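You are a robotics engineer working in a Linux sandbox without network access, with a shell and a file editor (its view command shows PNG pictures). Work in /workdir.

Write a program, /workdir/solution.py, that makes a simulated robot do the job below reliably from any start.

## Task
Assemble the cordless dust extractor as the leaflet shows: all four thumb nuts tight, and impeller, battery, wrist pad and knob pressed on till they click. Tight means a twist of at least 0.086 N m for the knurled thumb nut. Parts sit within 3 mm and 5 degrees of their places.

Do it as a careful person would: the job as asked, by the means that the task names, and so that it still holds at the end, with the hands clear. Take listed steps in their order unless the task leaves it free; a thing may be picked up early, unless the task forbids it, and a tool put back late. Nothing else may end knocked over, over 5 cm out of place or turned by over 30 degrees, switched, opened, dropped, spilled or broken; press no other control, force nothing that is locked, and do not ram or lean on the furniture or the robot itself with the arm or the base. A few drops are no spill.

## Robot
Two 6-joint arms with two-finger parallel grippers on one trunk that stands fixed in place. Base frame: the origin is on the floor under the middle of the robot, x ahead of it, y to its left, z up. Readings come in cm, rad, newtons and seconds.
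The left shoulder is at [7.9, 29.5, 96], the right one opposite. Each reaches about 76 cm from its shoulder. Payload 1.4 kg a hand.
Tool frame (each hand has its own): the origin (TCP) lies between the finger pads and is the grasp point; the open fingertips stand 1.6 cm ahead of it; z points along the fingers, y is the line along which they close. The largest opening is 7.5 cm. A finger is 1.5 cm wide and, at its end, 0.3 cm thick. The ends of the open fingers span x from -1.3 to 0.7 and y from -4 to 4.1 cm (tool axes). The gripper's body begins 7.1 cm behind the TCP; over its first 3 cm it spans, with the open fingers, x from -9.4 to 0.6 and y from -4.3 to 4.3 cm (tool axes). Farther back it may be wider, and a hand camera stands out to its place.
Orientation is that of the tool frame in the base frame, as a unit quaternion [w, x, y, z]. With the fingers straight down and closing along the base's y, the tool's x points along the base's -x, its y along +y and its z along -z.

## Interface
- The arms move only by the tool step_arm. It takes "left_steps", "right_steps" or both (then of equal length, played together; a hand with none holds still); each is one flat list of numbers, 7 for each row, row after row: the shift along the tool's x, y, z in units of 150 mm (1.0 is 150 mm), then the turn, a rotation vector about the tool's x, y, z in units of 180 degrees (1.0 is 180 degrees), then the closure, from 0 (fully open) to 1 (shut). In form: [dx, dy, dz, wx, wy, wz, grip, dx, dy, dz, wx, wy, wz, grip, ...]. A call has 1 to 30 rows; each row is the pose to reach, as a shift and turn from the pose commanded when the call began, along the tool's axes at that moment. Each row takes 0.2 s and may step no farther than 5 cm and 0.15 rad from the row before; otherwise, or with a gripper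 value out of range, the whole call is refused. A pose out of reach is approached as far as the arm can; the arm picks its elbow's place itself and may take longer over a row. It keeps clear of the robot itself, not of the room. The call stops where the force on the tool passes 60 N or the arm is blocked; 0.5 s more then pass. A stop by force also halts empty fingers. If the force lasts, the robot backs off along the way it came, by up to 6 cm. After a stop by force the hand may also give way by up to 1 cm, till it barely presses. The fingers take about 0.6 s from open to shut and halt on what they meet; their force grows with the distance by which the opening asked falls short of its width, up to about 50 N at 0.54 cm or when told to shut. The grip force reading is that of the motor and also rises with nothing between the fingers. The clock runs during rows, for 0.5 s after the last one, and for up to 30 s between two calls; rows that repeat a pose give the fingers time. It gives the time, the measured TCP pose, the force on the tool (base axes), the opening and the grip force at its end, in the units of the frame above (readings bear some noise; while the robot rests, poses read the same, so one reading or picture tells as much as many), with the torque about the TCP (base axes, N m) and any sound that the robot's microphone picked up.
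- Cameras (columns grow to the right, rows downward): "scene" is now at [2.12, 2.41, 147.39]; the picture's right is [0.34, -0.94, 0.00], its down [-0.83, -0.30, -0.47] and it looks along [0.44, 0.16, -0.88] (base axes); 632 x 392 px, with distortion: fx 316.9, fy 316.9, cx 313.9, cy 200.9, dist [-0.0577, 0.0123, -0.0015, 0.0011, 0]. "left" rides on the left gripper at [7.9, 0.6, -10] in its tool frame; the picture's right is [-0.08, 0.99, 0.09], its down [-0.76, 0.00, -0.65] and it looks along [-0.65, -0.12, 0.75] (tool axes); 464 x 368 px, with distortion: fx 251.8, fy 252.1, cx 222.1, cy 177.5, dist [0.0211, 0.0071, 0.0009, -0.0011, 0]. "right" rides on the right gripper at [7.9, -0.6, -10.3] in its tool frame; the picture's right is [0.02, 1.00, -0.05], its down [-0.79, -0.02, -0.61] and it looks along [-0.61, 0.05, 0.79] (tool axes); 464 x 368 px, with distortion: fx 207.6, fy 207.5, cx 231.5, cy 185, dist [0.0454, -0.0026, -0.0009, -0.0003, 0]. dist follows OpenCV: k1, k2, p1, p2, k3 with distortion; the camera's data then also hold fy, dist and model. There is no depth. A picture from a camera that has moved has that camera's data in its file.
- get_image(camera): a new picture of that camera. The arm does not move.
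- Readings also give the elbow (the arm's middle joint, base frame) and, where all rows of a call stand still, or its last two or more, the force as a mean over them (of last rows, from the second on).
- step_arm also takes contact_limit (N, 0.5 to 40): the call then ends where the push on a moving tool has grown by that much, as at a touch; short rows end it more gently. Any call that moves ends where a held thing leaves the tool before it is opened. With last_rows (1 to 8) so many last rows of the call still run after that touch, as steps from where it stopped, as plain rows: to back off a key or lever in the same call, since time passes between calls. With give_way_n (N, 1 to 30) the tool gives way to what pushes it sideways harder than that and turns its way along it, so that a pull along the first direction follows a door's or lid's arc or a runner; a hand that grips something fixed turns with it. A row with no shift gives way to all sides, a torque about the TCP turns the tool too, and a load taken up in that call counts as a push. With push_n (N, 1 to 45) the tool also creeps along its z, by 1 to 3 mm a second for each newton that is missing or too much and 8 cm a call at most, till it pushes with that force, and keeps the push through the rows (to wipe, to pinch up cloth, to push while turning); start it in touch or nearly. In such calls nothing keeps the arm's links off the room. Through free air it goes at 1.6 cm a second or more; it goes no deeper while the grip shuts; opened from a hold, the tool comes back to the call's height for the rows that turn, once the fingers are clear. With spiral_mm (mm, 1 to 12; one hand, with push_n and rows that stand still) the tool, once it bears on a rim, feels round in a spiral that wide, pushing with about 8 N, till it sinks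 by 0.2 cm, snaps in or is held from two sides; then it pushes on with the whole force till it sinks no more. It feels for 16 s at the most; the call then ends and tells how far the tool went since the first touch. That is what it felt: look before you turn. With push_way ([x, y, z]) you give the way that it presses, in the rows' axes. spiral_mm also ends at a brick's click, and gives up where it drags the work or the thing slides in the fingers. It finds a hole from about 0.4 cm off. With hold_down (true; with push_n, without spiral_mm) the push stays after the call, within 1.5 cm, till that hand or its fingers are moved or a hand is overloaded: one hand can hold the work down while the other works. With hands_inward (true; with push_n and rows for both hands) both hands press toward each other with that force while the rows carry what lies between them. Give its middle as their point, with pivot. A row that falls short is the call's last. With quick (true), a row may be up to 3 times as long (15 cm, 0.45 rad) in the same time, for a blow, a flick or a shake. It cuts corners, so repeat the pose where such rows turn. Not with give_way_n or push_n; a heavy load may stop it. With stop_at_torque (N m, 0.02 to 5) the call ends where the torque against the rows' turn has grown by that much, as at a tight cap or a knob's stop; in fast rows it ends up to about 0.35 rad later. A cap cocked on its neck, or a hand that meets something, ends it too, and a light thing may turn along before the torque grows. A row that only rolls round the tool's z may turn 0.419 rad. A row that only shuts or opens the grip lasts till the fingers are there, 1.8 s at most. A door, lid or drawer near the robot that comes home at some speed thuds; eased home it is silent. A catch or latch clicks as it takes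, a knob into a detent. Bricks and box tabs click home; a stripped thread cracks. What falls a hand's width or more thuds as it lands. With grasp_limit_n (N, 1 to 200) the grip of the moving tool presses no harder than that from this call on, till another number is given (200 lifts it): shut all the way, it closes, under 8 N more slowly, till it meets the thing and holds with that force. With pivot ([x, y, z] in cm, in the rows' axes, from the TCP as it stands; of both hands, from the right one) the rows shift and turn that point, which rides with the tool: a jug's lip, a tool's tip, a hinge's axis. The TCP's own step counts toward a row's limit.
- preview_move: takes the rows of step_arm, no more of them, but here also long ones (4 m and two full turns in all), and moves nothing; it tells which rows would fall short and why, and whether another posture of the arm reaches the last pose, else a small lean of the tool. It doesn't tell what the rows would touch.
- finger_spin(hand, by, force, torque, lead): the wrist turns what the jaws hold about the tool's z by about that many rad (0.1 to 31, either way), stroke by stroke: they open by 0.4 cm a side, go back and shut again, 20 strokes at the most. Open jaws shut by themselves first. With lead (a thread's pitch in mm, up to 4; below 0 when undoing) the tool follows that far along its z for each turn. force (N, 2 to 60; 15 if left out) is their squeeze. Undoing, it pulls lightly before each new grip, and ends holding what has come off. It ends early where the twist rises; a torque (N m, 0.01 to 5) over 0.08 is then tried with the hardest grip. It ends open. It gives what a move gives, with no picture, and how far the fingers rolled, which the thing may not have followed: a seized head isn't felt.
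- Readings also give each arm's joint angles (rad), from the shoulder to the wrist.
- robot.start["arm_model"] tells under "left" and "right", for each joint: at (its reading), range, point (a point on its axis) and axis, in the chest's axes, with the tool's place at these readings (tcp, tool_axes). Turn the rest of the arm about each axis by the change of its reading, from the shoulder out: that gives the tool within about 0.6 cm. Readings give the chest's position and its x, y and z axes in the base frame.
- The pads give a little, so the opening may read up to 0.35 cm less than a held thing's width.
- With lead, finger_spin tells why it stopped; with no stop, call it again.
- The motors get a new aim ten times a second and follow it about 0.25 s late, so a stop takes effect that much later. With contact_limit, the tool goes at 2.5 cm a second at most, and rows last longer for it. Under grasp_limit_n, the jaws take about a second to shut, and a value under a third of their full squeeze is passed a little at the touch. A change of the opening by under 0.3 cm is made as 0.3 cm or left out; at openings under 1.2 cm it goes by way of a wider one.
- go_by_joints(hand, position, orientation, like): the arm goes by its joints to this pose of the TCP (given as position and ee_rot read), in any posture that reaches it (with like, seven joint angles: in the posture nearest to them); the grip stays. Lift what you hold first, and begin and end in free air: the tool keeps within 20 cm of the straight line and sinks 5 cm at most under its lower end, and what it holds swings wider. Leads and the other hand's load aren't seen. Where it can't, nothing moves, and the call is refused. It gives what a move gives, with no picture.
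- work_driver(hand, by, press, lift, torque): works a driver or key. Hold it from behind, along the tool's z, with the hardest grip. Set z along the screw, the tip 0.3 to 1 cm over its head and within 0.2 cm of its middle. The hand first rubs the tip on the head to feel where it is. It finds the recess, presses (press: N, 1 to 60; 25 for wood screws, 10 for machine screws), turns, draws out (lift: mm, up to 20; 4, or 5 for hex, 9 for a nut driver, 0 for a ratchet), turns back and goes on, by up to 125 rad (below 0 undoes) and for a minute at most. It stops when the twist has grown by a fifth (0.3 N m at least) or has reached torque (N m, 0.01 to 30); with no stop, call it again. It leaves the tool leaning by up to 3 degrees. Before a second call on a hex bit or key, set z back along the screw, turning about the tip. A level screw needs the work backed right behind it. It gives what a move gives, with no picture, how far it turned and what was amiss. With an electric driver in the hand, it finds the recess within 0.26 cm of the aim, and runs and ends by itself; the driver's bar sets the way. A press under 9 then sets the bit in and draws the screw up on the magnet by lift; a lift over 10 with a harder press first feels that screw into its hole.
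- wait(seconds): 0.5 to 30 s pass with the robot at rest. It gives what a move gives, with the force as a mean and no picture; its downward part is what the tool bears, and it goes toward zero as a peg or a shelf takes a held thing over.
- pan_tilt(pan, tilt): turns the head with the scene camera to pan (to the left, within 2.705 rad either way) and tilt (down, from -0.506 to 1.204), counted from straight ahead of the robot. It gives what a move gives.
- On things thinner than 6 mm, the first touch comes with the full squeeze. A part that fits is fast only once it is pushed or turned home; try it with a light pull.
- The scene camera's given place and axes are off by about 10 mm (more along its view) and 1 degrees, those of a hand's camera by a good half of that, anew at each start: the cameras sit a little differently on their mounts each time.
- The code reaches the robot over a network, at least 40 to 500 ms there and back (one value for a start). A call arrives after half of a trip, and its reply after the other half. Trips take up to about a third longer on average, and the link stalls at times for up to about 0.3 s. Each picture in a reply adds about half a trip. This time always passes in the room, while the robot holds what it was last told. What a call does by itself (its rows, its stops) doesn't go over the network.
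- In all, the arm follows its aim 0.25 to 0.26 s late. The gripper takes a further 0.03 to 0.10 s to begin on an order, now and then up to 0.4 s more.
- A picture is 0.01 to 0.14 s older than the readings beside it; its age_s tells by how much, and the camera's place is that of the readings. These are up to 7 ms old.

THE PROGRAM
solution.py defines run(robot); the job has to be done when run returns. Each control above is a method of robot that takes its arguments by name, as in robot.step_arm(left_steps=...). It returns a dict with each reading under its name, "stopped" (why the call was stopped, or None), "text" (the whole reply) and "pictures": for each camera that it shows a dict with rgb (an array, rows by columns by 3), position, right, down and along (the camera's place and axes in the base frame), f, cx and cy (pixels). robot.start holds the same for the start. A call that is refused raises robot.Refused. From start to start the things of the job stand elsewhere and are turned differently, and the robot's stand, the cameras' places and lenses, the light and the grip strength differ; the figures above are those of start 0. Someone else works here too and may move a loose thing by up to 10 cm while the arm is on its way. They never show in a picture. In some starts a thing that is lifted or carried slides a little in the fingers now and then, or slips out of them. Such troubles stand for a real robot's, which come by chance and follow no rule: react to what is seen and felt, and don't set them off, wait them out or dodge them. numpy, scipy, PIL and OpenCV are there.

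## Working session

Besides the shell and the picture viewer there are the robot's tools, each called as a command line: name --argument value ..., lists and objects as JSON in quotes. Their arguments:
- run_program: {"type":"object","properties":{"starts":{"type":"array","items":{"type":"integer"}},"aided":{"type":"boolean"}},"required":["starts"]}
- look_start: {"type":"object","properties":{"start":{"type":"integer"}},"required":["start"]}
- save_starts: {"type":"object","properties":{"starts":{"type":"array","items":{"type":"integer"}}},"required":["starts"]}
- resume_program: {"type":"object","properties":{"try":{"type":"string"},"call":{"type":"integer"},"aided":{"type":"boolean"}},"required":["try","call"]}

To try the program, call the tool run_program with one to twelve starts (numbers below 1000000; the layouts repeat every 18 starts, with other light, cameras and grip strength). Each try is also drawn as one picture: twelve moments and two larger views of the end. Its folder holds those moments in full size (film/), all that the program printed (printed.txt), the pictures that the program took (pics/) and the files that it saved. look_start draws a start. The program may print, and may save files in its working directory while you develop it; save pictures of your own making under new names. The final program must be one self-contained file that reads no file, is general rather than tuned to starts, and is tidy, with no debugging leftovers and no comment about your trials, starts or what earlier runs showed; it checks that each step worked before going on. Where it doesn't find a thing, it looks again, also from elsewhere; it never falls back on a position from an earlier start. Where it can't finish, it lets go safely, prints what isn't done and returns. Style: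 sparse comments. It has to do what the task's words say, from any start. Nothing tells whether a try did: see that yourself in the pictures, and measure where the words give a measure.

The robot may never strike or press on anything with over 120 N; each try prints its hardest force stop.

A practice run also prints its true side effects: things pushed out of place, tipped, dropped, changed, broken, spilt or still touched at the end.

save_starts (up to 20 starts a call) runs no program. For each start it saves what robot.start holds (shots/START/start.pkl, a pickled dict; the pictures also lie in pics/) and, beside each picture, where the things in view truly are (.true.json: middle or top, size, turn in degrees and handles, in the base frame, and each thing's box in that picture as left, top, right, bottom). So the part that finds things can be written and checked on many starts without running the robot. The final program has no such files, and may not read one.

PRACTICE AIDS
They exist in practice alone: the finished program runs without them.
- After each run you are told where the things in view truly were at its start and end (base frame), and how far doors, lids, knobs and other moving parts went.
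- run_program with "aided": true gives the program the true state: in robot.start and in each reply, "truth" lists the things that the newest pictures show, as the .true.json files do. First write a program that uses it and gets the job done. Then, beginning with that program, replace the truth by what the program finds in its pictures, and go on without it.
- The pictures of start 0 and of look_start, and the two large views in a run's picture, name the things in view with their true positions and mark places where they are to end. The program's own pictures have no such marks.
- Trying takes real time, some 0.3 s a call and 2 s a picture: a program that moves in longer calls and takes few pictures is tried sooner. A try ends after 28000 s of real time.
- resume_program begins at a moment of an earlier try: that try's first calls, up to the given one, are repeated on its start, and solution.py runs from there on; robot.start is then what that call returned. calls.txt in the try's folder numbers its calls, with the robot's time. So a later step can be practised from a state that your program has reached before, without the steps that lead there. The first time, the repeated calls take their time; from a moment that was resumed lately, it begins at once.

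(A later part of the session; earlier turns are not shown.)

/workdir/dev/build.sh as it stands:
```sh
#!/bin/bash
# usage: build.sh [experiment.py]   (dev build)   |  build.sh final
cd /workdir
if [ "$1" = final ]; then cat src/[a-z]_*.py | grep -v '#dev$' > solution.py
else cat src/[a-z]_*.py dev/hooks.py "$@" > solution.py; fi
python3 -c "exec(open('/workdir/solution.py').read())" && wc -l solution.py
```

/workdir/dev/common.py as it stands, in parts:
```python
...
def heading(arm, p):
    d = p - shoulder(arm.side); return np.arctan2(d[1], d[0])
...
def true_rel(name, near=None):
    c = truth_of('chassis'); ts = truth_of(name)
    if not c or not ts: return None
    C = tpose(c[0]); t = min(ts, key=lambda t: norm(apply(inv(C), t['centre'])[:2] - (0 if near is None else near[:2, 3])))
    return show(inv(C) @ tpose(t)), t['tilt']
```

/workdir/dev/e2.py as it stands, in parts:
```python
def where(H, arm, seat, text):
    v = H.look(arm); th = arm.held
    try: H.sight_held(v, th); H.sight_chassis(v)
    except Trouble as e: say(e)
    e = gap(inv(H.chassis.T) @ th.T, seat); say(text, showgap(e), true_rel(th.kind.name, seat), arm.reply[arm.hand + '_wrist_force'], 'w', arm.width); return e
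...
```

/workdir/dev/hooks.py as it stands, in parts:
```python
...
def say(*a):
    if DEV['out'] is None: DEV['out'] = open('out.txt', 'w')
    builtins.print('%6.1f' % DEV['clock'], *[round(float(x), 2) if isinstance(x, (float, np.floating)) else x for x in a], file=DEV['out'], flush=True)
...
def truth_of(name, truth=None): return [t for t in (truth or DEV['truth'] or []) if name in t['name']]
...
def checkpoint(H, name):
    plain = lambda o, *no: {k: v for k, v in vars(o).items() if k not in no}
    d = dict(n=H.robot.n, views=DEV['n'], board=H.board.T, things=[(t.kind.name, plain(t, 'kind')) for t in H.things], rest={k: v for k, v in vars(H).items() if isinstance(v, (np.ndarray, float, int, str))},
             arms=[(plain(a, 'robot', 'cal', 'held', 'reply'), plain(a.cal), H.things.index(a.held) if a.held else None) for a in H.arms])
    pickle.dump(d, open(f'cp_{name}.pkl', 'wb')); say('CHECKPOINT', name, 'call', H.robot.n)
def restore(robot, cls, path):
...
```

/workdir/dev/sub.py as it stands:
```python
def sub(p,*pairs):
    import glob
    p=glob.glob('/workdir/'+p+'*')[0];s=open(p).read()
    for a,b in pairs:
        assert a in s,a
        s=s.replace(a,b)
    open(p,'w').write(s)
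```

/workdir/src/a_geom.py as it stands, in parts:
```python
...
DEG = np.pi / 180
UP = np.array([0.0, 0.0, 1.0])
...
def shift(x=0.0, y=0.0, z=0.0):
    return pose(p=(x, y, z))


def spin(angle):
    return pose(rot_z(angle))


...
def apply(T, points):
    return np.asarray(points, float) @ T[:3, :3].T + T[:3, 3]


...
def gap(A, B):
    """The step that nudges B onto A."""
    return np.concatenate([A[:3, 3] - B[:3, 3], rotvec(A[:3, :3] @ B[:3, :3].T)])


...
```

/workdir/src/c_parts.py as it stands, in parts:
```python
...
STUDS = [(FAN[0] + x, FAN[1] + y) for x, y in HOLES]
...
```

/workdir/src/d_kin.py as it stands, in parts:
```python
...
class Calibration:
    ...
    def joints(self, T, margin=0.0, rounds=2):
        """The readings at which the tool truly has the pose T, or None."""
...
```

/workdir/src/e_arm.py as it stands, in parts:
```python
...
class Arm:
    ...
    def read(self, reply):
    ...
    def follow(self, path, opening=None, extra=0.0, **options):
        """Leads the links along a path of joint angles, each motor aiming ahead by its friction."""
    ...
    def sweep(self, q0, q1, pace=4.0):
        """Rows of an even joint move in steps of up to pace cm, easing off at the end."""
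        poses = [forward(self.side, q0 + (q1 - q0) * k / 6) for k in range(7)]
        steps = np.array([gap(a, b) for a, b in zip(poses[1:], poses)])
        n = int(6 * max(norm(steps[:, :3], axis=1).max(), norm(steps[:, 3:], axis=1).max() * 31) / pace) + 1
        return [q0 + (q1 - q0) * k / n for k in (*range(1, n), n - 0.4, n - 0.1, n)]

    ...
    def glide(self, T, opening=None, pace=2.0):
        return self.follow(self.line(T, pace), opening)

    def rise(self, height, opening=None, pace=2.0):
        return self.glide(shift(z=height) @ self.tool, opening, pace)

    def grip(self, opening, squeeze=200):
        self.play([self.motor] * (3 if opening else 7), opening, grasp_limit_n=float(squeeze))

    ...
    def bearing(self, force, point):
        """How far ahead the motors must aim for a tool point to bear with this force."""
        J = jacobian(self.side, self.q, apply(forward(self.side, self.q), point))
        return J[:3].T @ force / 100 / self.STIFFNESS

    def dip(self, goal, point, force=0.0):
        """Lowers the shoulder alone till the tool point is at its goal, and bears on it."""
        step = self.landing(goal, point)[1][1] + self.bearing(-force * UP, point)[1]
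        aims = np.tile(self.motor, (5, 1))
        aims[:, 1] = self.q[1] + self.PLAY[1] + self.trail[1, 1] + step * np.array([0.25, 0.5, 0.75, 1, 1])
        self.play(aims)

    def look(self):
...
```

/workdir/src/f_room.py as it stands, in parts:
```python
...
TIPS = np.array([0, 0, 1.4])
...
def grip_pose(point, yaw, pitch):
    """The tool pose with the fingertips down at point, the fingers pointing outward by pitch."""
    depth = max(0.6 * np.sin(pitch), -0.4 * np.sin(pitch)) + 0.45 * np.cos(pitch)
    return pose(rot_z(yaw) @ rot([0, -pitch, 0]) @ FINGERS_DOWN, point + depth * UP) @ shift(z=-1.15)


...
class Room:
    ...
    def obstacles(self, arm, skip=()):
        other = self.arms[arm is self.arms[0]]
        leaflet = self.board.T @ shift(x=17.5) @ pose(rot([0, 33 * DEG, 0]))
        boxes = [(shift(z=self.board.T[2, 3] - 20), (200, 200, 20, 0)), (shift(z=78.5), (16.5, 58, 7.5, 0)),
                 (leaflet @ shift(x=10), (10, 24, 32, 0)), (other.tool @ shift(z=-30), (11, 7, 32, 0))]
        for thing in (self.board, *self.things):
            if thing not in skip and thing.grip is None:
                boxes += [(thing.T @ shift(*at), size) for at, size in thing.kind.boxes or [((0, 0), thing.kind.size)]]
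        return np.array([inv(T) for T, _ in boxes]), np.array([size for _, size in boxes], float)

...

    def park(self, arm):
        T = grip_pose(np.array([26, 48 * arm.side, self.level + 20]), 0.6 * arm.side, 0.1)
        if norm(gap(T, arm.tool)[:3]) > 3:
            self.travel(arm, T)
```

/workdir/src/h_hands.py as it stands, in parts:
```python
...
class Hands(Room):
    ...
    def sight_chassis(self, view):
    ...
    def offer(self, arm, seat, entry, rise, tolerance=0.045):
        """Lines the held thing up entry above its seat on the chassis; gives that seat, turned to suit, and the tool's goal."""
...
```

View /workdir/v/a.png

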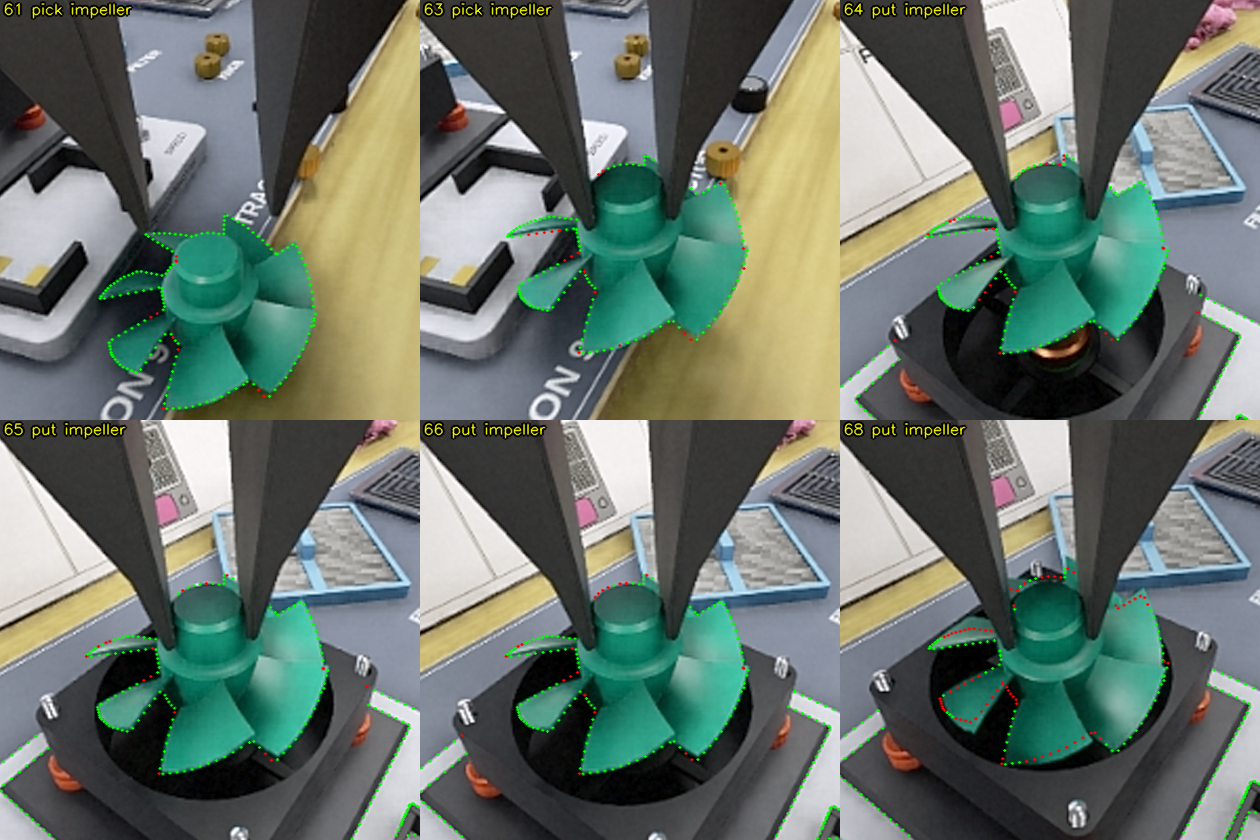

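```bash
cd /workdir && python3 - <<'E'
exec(open('/workdir/dev/sub.py').read())
sub('src/f_',('''        other = self.arms[arm is self.arms[0]]
''',''),("(other.tool @ shift(z=-30), (11, 7, 32, 0))","(self.rest(-arm.side) @ shift(z=-30), (11, 7, 32, 0))"),
('''        T = grip_pose(np.array([26, 48 * arm.side, self.level + 20]), 0.6 * arm.side, 0.1)
''','''        T = self.rest(arm.side)
'''),('''    def park(self''','''    def rest(self, side):
        return grip_pose(np.array([26, 48 * side, 96]), 0.6 * side, 0.1)

    def park(self'''))
E
cat > dev/e4.py <<'E'
def about(axis, a): return shift(*axis) @ spin(a) @ shift(*-axis)
def run(robot):
    H = restore(robot, Hands, '012_start11/cp_nut'); arm = [a for a in H.arms if a.held][0]; th = arm.held
    seat, goal = H.offer(arm, shift(*STUDS[0], 5.4), .5, 2); P = th.grip[:3, 3]
    arm.dip(goal, P, 3); where(H, arm, seat, 'DIP'); checkpoint(H, 'on')
    axis = (H.chassis.T @ seat)[:3, 3]
    def arc(T, way):
        Q = []
        for k in range(1, 30):
            q = arm.cal.joints(about(axis, way * k * .125) @ T, .15)
            if q is None or abs(q[5]) > 1.5: break
            Q.append(q)
        return Q
    for n in range(16):
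        T0 = arm.tool; Q = arc(T0, -1); extra = arm.bearing(-3 * UP, P)
        arm.follow(Q, extra=extra)
        d = (Q[-1] - Q[-2]) / .125; way = np.sign(d).astype(int); lag = arm.aim - extra - arm.motor - arm.trail[way, range(6)]
        say('stroke', n, len(Q) * .125 / DEG, 'turned', -gap(arm.tool, T0)[5] / DEG, lag * 1e3, 'torque', (arm.STIFFNESS * lag) @ d, arm.reply[arm.hand + '_wrist_torque'])
        where(H, arm, seat, 'TURNED'); axis = (H.chassis.T @ seat)[:3, 3]
        if n in (0, 15): say(min(truth_of('nut'), key=lambda t: -t['centre'][2]))
        arm.grip(3.); T = arm.tool; T = shift(*((axis - apply(T, P)) * [1, 1, 0])) @ T
        Q = arc(T, 1); arm.follow(Q[:-1] + arm.sweep(Q[-2], Q[-1])); say('back', (apply(arm.tool, P) - axis) * 10)
        arm.grip(0, 15); say('w', arm.width)
        if n in (7,): checkpoint(H, 'n7')
    checkpoint(H, 'end')
E
dev/build.sh dev/common.py dev/e2.py dev/e4.py; sed -n 214,218p runs/012_start11/calls.txt
```

```text
1229 solution.py
214 288.1 s step_arm
215 289.5 s step_arm
216 289.7 s get_image
```

resume_program --try "012_start11" --call 216 --aided true

```text
start 11: the program ran to its end; ended at 542 s after 96 calls; force stops 0; side effects: extractor nut0 is still touched; picture: runs/013_start11/film.png
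truly, at the start (base frame, cm): extractor chassis middle [40.1, -0.9, 78.8], turned -83.0 degrees; rubber damper middle [32.2, 27.8, 76.3], turned 2.0 degrees; rubber damper middle [27.5, 21.8, 76.3], turned 65.0 degrees; rubber damper middle [35.2, 12.4, 76.3], turned -125.0 degrees; rubber damper middle [34.7, 18.5, 76.3], turned 135.0 degrees; fan frame middle [49.9, 16.3, 77.0], turned -72.0 degrees; extractor hood middle [47.9, 35.6, 80.0], turned -5.0 degrees; pleated filter middle [50.4, -15.6, 76.9], turned 52.0 degrees; top grille middle [47.3, -30.9, 76.8], turned -85.0 degrees; fan impeller middle [26.7, 0.7, 77.4], turned -160.0 degrees; knurled thumb nut middle [36.1, -16.3, 76.4], turned -64.0 degrees; knurled thumb nut middle [26.7, -8.6, 76.4], turned -27.0 degrees; knurled thumb nut middle [37.2, -19.7, 76.4], turned -66.0 degrees; knurled thumb nut middle [24.8, -36.1, 75.5], turned -35.0 degrees; battery pack middle [33.0, 35.4, 76.7], turned -24.0 degrees; wrist pad middle [35.3, -31.7, 77.5], turned 102.0 degrees
truly, at the end (base frame, cm): extractor chassis middle [39.6, -0.3, 78.8], turned -82.0 degrees; rubber damper middle [38.2, 3.1, 78.2], turned -38.0 degrees; rubber damper middle [45.3, 4.1, 78.2], turned 79.0 degrees; rubber damper middle [46.2, -3.0, 78.2], turned 122.0 degrees; fan frame middle [42.2, 0.1, 79.9], turned -82.0 degrees; extractor hood middle [47.9, 35.6, 80.0], turned -5.0 degrees; pleated filter middle [50.4, -15.6, 76.9], turned 52.0 degrees; top grille middle [47.3, -30.9, 76.8], turned -85.0 degrees; fan impeller middle [42.1, 0.1, 80.9], turned -138.0 degrees; knurled thumb nut middle [38.2, 3.1, 81.8], turned -87.0 degrees; knurled thumb nut middle [26.7, -8.6, 76.4], turned -27.0 degrees; knurled thumb nut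 middle [37.2, -19.7, 76.4], turned -66.0 degrees; knurled thumb nut middle [24.8, -36.1, 75.5], turned -35.0 degrees; battery pack middle [33.0, 35.4, 76.7], turned -24.0 degrees; wrist pad middle [35.3, -31.7, 77.5], turned 102.0 degrees; speed knob middle [27.5, -15.6, 76.5], turned 27.0 degrees
```

```bash
cd /workdir && ls runs | tail -2; grep -vE "trim|held|line_up| w 1.[0-9]*$|  chassis" runs/013*/out.txt | cut -c1-190;grep -E "TURNED|DIP" runs/013*/out.txt | cut -c1-190
```

```text
012_start9
013_start11
   0.0 travel left (38.12 3.02 84.64 | 15.6 -11.7 y-36.4) short 0.0 ends 2.14 1.65
 307.5 CHECKPOINT on call 232
 310.8 stroke 0 85.94 turned 84.28 [ -1.96  -2.08   0.63   5.94  -7.14 -32.76] torque 0.34 [0.08, -0.05, 0.04]
 310.8 {'name': 'knurled thumb nut', 'centre': [38.5, 2.7, 82.2], 'size': [1.8, 1.7, 1.3], 'yaw': -121.0, 'tilt': 0, 'foot_top_z': [81.6, 82.9]}
 318.0 back [0.43 0.34 1.66]
 325.4 stroke 1 164.73 turned 163.69 [ -1.38  -3.57   3.09   2.67   4.18 -20.7 ] torque 0.12 [0.02, -0.07, 0.04]
 332.7 back [ 0.15  0.29 -0.66]
 340.1 stroke 2 164.73 turned 163.52 [-14.09  -1.32   2.11  -0.76  -5.44 -24.63] torque 0.19 [0.02, -0.15, 0.04]
 347.2 back [ 0.08 -0.37  0.42]
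 354.9 stroke 3 164.73 turned 163.36 [ -4.27   0.6   -4.62   8.09  -2.57 -35.23] torque 0.51 [0.0, -0.15, 0.1]
 361.8 back [-0.21 -0.31  0.06]
 369.1 stroke 4 157.56 turned 155.77 [  2.72   6.16 -13.18  15.34 -15.66 -35.93] torque 0.84 [0.06, -0.24, 0.1]
 376.3 back [ 0.31 -0.81  0.68]
 383.6 stroke 5 157.56 turned 155.61 [  3.58   2.29  -7.15   8.23 -19.13 -38.08] torque 0.62 [-0.04, -0.17, 0.08]
 390.7 back [0.6  0.24 1.2 ]
 398.3 stroke 6 164.73 turned 163.88 [  2.42   6.06 -16.19  15.72 -18.33 -19.92] torque 0.62 [-0.11, -0.23, 0.09]
 405.7 back [-0.31  0.6   0.62]
 413.2 stroke 7 164.73 turned 163.39 [  0.32   0.99  -4.57   3.89 -17.36 -31.23] torque 0.39 [-0.09, -0.1, 0.01]
 420.5 back [-1.33 -1.85  1.39]
 422.6 CHECKPOINT n7 call 272
 428.0 stroke 8 164.73 turned 163.39 [  0.39   0.3   -4.07   4.33 -12.41 -28.48] torque 0.34 [-0.12, -0.08, 0.06]
 435.3 back [ 0.28 -0.45  4.42]
 442.9 stroke 9 164.73 turned 163.26 [  1.     1.36  -3.36   3.99  -8.5  -26.98] torque 0.31 [-0.12, -0.05, 0.07]
 450.2 back [0.85 0.11 3.72]
 457.7 stroke 10 164.73 turned 163.43 [ -3.09   3.02  -7.41   9.25  -3.39 -27.62] torque 0.36 [-0.07, -0.08, 0.05]
 465.1 back [-0.38  0.64  1.8 ]
 472.6 stroke 11 164.73 turned 163.6 [ -3.67   0.01  -2.32   8.4    4.78 -24.06] torque 0.25 [-0.14, -0.08, 0.05]
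 480.0 back [-0.57  0.87  2.36]
 487.5 stroke 12 164.73 turned 163.56 [ -4.14   7.1  -14.33  14.96   1.82 -25.84] torque 0.46 [-0.08, -0.08, 0.05]
 487.5 the thumb nut has shifted in the fingers
 494.9 back [ 0.45 -1.79  2.85]
 502.4 stroke 13 164.73 turned 163.44 [ -3.41   2.37  -4.8    8.74   2.34 -27.27] torque 0.33 [-0.08, -0.09, 0.09]
 502.4 the thumb nut has shifted in the fingers
 509.7 back [ 0.27 -0.13  1.84]
 517.5 stroke 14 171.89 turned 170.66 [ -0.44  -1.96  -3.38   0.47  -6.61 -24.78] torque 0.23 [-0.08, -0.15, 0.16]
 525.0 back [ 2.67 -0.5   2.89]
 532.5 stroke 15 164.73 turned 163.42 [  2.1    2.72 -11.45  11.77 -15.49 -25.38] torque 0.38 [-0.11, -0.08, 0.04]
 532.5 {'name': 'knurled thumb nut', 'centre': [38.2, 3.1, 81.8], 'size': [1.8, 1.7, 1.3], 'yaw': -88.0, 'tilt': 0, 'foot_top_z': [81.2, 82.5]}
 539.9 back [-0.12 -0.23  3.41]
 542.0 CHECKPOINT end call 312
 307.5 DIP [1.7 1.6 3.6 mm | -0.3 0.1 -0.0] ('(-3.56 -0.91 5.80 | 0.0 0.0 y46.0)', 0) [-1.3, 1.0, 2.9] w 1.65
 310.8 TURNED [2.0 -1.9 3.1 mm | -0.4 0.7 -85.0] ('(-3.56 -0.91 5.80 | 0.0 0.0 y-39.0)', 0) [-4.3, 2.7, 1.6] w 1.65
 325.4 TURNED [4.9 -4.8 0.7 mm | -0.9 0.6 -84.5] ('(-3.56 -0.91 5.70 | 0.0 0.0 y156.0)', 0) [-5.0, 2.1, 1.4] w 1.73
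 340.1 TURNED [6.6 -6.5 -1.0 mm | -1.7 1.1 -83.5] ('(-3.66 -0.90 5.70 | 0.0 0.0 y-3.0)', 0) [-5.1, 2.6, 3.6] w 1.68
 354.9 TURNED [5.4 -5.7 -0.6 mm | -3.3 1.1 -82.5] ('(-3.58 -1.01 5.70 | 0.0 0.0 y-165.0)', 0) [-6.0, 4.3, 2.3] w 1.75
 369.1 TURNED [5.0 -5.5 -0.7 mm | -4.3 1.9 -81.2] ('(-3.58 -1.01 5.60 | 0.0 0.0 y37.0)', 0) [-4.1, 4.2, 3.0] w 1.7
 383.6 TURNED [4.5 -5.1 -0.8 mm | -5.9 3.3 -80.1] ('(-3.58 -1.01 5.60 | 0.0 0.0 y-106.0)', 0) [-5.4, 4.1, 1.9] w 1.75
 398.3 TURNED [3.2 -5.4 -1.1 mm | -6.7 4.9 -86.2] ('(-3.56 -0.91 5.60 | 0.0 0.0 y104.0)', 0) [-5.3, 4.3, 1.7] w 1.73
 413.2 TURNED [1.4 -3.9 -0.3 mm | -8.4 6.4 -85.4] ('(-3.56 -0.91 5.60 | 0.0 0.0 y-60.0)', 0) [-4.6, 4.6, 1.9] w 1.82
 428.0 TURNED [0.9 -3.5 -0.3 mm | -9.8 7.5 -84.6] ('(-3.58 -1.01 5.50 | 0.0 0.0 y142.0)', 0) [-4.5, 4.3, 2.0] w 1.77
 442.9 TURNED [3.1 -6.0 3.3 mm | -10.6 8.2 -83.8] ('(-3.56 -0.91 5.50 | 0.0 0.0 y-23.0)', 0) [-5.1, 3.9, 1.6] w 1.8
 457.7 TURNED [4.4 -7.0 2.2 mm | -11.6 8.5 -83.2] ('(-3.56 -0.91 5.50 | 0.0 0.0 y178.0)', 0) [-5.7, 3.5, 1.6] w 1.8
 472.6 TURNED [5.6 -8.2 0.8 mm | -12.6 8.2 -82.9] ('(-3.56 -0.91 5.40 | 0.0 0.0 y13.0)', 0) [-6.0, 4.2, 2.1] w 1.85
 487.5 TURNED [5.0 -8.2 1.4 mm | -13.3 8.3 -82.2] ('(-3.58 -1.01 5.40 | 0.0 0.0 y-143.0)', 0) [-4.3, 3.7, 1.7] w 1.82
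 502.4 TURNED [3.9 -7.2 1.7 mm | -14.1 8.4 -81.3] ('(-3.58 -1.01 5.40 | 0.0 0.0 y57.0)', 0) [-4.4, 2.5, 0.5] w 1.85
 517.5 TURNED [-2.0 -2.3 -0.2 mm | -14.8 10.2 -87.3] ('(-3.58 -1.01 5.40 | 0.0 0.0 y-1.0)', 0) [-4.8, 5.9, 0.8] w 1.82
 532.5 TURNED [-2.3 -2.5 0.1 mm | -16.3 10.4 -79.6] ('(-3.67 -1.00 5.40 | 0.0 0.0 y-6.0)', 0) [-6.0, 4.2, 0.9] w 1.88
```

```bash
cd /workdir && cat > dev/e4.py <<'E'
def about(axis, a): return shift(*axis) @ spin(a) @ shift(*-axis)
def run(robot):
    H = restore(robot, Hands, '013_start11/cp_n7'); arm = [a for a in H.arms if a.held][0]; th = arm.held
    seat = shift(*STUDS[0], 5.4); arm.grip(3.2); arm.held = th.grip = None; th.seat = seat
    arm.rise(2); H.sight_chassis(H.look(arm))
    def at(a): 
        axis = (H.chassis.T @ seat)[:3, 3]
        return grip_pose(axis + [0, 0, .3], heading(arm, axis) + a, 12 * DEG)
    arm.glide(shift(z=2) @ at(1.2)); H.sight_chassis(H.look(arm)); arm.glide(at(1.2))
    def turn(a, b, extra=0, step=.125):
        n = int(abs(a - b) / step) + 1
        Q = [arm.cal.joints(at(a + (b - a) * k / n)) for k in (*range(1, n), n - .4, n - .1, n, n)]
        extra = arm.bearing(-extra * UP, TIPS); arm.follow(Q, extra=extra)
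        d = (Q[-1] - Q[-3]) / (.1 * abs(b - a) / n); way = np.sign(d).astype(int); lag = arm.aim - extra - arm.motor - arm.trail[way, range(6)]
        return lag * 1e3, (arm.STIFFNESS * lag) @ d, arm.reply[arm.hand + '_wrist_torque'][2]
    for n, sq in enumerate([10] * 8 + [10, 15, 20, 25, 30, 40, 50, 200]):
        arm.grip(0, sq)
        if n < 8: say('stroke', n, sq, *turn(1.2, -1.2, 2)); e = -1.2
        else:
            for a in (1.2, .9, .6): say('stroke', n, sq, arm.reply[arm.hand + '_grasp_force'], *turn(a, a - .3, 6, .06))
            e = .3
        arm.grip(3.2); H.sight_chassis(H.look(arm)); say('   ', true_rel('nut', seat), truth_of('chassis')[0]['yaw'])
        say('back', *turn(e, 1.2))
E
dev/build.sh dev/common.py dev/e2.py dev/e4.py; head -3 runs/013_start11/calls.txt; tail -1 runs/013_start11/calls.txt
```

```text
1227 solution.py
1 3.0 s step_arm
2 6.1 s step_arm
3 6.2 s get_image
312 542.0 s step_arm
```

resume_program --try "013_start11" --call 272 --aided true

```text
start 11: the program crashed; ended at 639 s after 96 calls; force stops 0; side effects: none; picture: runs/014_start11/film.png
truly, at the start (base frame, cm): extractor chassis middle [40.1, -0.9, 78.8], turned -83.0 degrees; rubber damper middle [32.2, 27.8, 76.3], turned 2.0 degrees; rubber damper middle [27.5, 21.8, 76.3], turned 65.0 degrees; rubber damper middle [35.2, 12.4, 76.3], turned -125.0 degrees; rubber damper middle [34.7, 18.5, 76.3], turned 135.0 degrees; fan frame middle [49.9, 16.3, 77.0], turned -72.0 degrees; extractor hood middle [47.9, 35.6, 80.0], turned -5.0 degrees; pleated filter middle [50.4, -15.6, 76.9], turned 52.0 degrees; top grille middle [47.3, -30.9, 76.8], turned -85.0 degrees; fan impeller middle [26.7, 0.7, 77.4], turned -160.0 degrees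; knurled thumb nut middle [36.1, -16.3, 76.4], turned -64.0 degrees; knurled thumb nut middle [26.7, -8.6, 76.4], turned -27.0 degrees; knurled thumb nut middle [37.2, -19.7, 76.4], turned -66.0 degrees; knurled thumb nut middle [24.8, -36.1, 75.5], turned -35.0 degrees; battery pack middle [33.0, 35.4, 76.7], turned -24.0 degrees; wrist pad middle [35.3, -31.7, 77.5], turned 102.0 degrees
truly, at the end (base frame, cm): extractor chassis middle [39.2, -1.0, 78.8], turned -94.0 degrees; rubber damper middle [38.4, 2.7, 78.2], turned -48.0 degrees; rubber damper middle [38.0, -4.5, 78.2], turned -152.0 degrees; fan frame middle [41.8, -1.2, 79.9], turned -94.0 degrees; pleated filter middle [50.4, -15.6, 76.9], turned 52.0 degrees; top grille middle [47.3, -30.9, 76.8], turned -85.0 degrees; fan impeller middle [41.8, -1.2, 80.9], turned -150.0 degrees; knurled thumb nut middle [38.5, 2.6, 81.8], turned -87.0 degrees; knurled thumb nut middle [26.7, -8.6, 76.4], turned -27.0 degrees; knurled thumb nut middle [37.2, -19.7, 76.4], turned -66.0 degrees; knurled thumb nut middle [24.8, -36.1, 75.5], turned -35.0 degrees; wrist pad middle [35.3, -31.7, 77.5], turned 102.0 degrees; speed knob middle [27.5, -15.6, 76.5], turned 27.0 degrees; extractor lesson board middle [40.7, -0.5, 75.6], turned -89.0 degrees; leaflet middle [68.1, 0.0, 88.1], turned -89.0 degrees
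Traceback (most recent call last):
  File "solution.py", line 1226, in run
    arm.grip(3.2); H.sight_chassis(H.look(arm)); say('   ', true_rel('nut', seat), truth_of('chassis')[0]['yaw'])
                   ~~~~~~~~~~~~~~~^^^^^^^^^^^^^
  File "solution.py", line 971, in sight_chassis
    raise Trouble("the chassis is not where it was")
<run_path>.Trouble: the chassis is not where it was
```

```bash
cd /workdir && ls runs | tail -1; grep -vE "trim|held|line_up|  chassis|back" runs/014*/out.txt | cut -c1-150
```

```text
014_start11
 437.2 stroke 0 10 [-2.11 -3.43  9.42 -7.13 -2.37  1.63] -0.08 0.04
 438.5     ('(-3.56 -0.91 5.50 | 0.0 0.0 y161.0)', 0) -82.0
 451.7 stroke 1 10 [-2.03 -1.39  1.07 -0.97 -0.85 -3.42] 0.02 0.05
 452.9     ('(-3.56 -0.91 5.50 | 0.0 0.0 y23.0)', 0) -82.0
 466.2 stroke 2 10 [-2.84 -1.05 -0.54  2.27 -0.98 -5.75] 0.06 0.07
 467.4     ('(-3.66 -0.90 5.50 | 0.0 0.0 y-113.0)', 0) -82.0
 480.6 stroke 3 10 [-2.68 -2.62  4.52 -2.28 -2.58 -3.61] 0.0 0.06
 481.9     ('(-3.55 -0.98 5.50 | 0.0 0.0 y118.0)', 0) -83.0
 494.9 stroke 4 10 [-0.75 -4.21  6.25 -6.48 -2.13 -1.72] -0.04 0.06
 496.1     ('(-3.55 -0.98 5.40 | 0.0 0.0 y-23.0)', 0) -83.0
 509.2 stroke 5 10 [-0.91 -1.44  3.1  -1.69 -1.16 -5.54] 0.03 0.09
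 510.4     ('(-3.55 -0.98 5.40 | 0.0 0.0 y-162.0)', 0) -83.0
 523.6 stroke 6 10 [ -1.86  -8.41  16.35 -12.84  -1.33  -5.43] -0.07 0.07
 524.8     ('(-3.56 -1.07 5.40 | 0.0 0.0 y61.0)', 0) -83.0
 538.0 stroke 7 10 [-2.73 -3.78 -2.02  6.76 -2.72 -3.67] 0.05 0.07
 539.3     ('(-3.56 -1.07 5.40 | 0.0 0.0 y43.0)', 0) -83.0
 549.6 stroke 8 10 12.2 [-0.99 -4.41 -4.85  6.42 -0.88  0.05] -0.02 0.1
 551.9 stroke 8 10 10.8 [-0.61 -7.3  -2.73  7.8  -2.16 -1.32] 0.01 0.07
 554.4 stroke 8 10 9.1 [-2.49 -6.28 -9.27 10.85 -5.56 -7.21] 0.06 0.12
 555.7     ('(-3.64 -0.96 5.40 | 0.0 0.0 y41.0)', 0) -83.0
 563.5 stroke 9 15 11.9 [-0.43 -2.3  -6.09  7.83 -3.14 -6.25] 0.03 0.11
 565.7 stroke 9 15 14.2 [-0.96 -7.   -2.87  7.42 -3.96 -5.1 ] 0.05 0.12
 568.2 stroke 9 15 11.9 [ -1.25  -7.37  -5.33   8.9   -5.65 -10.99] 0.11 0.14
 569.4     ('(-3.55 -0.98 5.40 | 0.0 0.0 y40.0)', 0) -83.0
 577.1 stroke 10 20 18.1 [  1.1   -0.81  -2.64   0.48  -2.82 -10.92] 0.1 0.16
 579.3 stroke 10 20 19.9 [-0.52 -0.07 -9.18  8.91 -3.66 -0.24] -0.03 0.09
 581.9 stroke 10 20 20.5 [  1.13  -3.78  -4.68   8.46  -5.58 -16.18] 0.16 0.22
 583.1     ('(-3.56 -1.07 5.40 | 0.0 0.0 y30.0)', 0) -83.0
 590.9 stroke 11 25 23.2 [  0.14  -1.95  -0.45   0.34  -6.65 -20.44] 0.21 0.25
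 593.2 stroke 11 25 22.3 [ 1.2   0.16 -7.35 10.32  0.11 -6.86] 0.03 0.13
 595.6 stroke 11 25 24.8 [  0.07  -1.45  -5.45   9.66  -5.69 -18.12] 0.17 0.2
 596.9     ('(-3.56 -1.07 5.40 | 0.0 0.0 y26.0)', 0) -83.0
 605.0 stroke 12 30 28.8 [ -0.18   0.39  -5.99   5.41  -5.03 -15.94] 0.13 0.23
 607.2 stroke 12 30 29.7 [  0.15  -1.08  -4.55   4.96  -5.2  -17.33] 0.16 0.22
 609.6 stroke 12 30 32.2 [-1.35 -2.01 -5.06  7.77 -2.03 -2.23] 0.01 0.06
 610.9     ('(-3.55 -0.98 5.40 | 0.0 0.0 y19.0)', 0) -83.0
 618.7 stroke 13 40 34.8 [-0.32 -1.79 -4.72  5.12 -5.12 -9.42] 0.08 0.07
 621.0 stroke 13 40 32.0 [  1.13  -6.71   3.05  -0.13  -7.02 -21.07] 0.24 0.26
 623.4 stroke 13 40 33.1 [-0.68 -4.12 -3.64  6.27 -5.92 -7.18] 0.07 0.11
 624.7     ('(-3.64 -0.96 5.40 | 0.0 0.0 y17.0)', 0) -83.0
 632.7 stroke 14 50 50.2 [ 0.13 -3.66 -1.33  3.03 -2.91 -2.04] 0.02 0.09
 635.0 stroke 14 50 49.9 [  1.96  -4.69   0.58  -1.11 -10.92 -40.33] 0.42 0.34
 637.4 stroke 14 50 49.8 [  0.06  -4.63   0.15   8.88  -8.95 -40.14] 0.4 0.38
```

```bash
cd /workdir; ls; ls src dev runs; wc -l src/*.py dev/*.py
```

```text
dev
pics
runs
shots
solution.py
src
start0
v
dev:
base0.py
build.sh
cals.pkl
common.py
e1.py
e2.py
e3.py
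e4.py
film
hooks.py
kin_check.py
shapes.py
sheet.py
sub.py
tools.py

runs:
002_start0
003_start4
004_start4
005_start4
006_start14
006_start9
007_start14
007_start9
008_start11
008_start12
008_start6
008_start7
009_start11
010_start11
010_start9
011_start11
012_start11
012_start9
013_start11
014_start11

src:
a_geom.py
b_vision.py
c_parts.py
d_kin.py
e_arm.py
f_room.py
h_hands.py
   94 src/a_geom.py
  264 src/b_vision.py
  137 src/c_parts.py
  144 src/d_kin.py
  162 src/e_arm.py
  137 src/f_room.py
  138 src/h_hands.py
   94 dev/base0.py
   56 dev/common.py
   39 dev/e1.py
   28 dev/e2.py
   15 dev/e3.py
   23 dev/e4.py
   44 dev/hooks.py
   17 dev/kin_check.py
   43 dev/shapes.py
   20 dev/sheet.py
    7 dev/sub.py
   98 dev/tools.py
 1560 total
```

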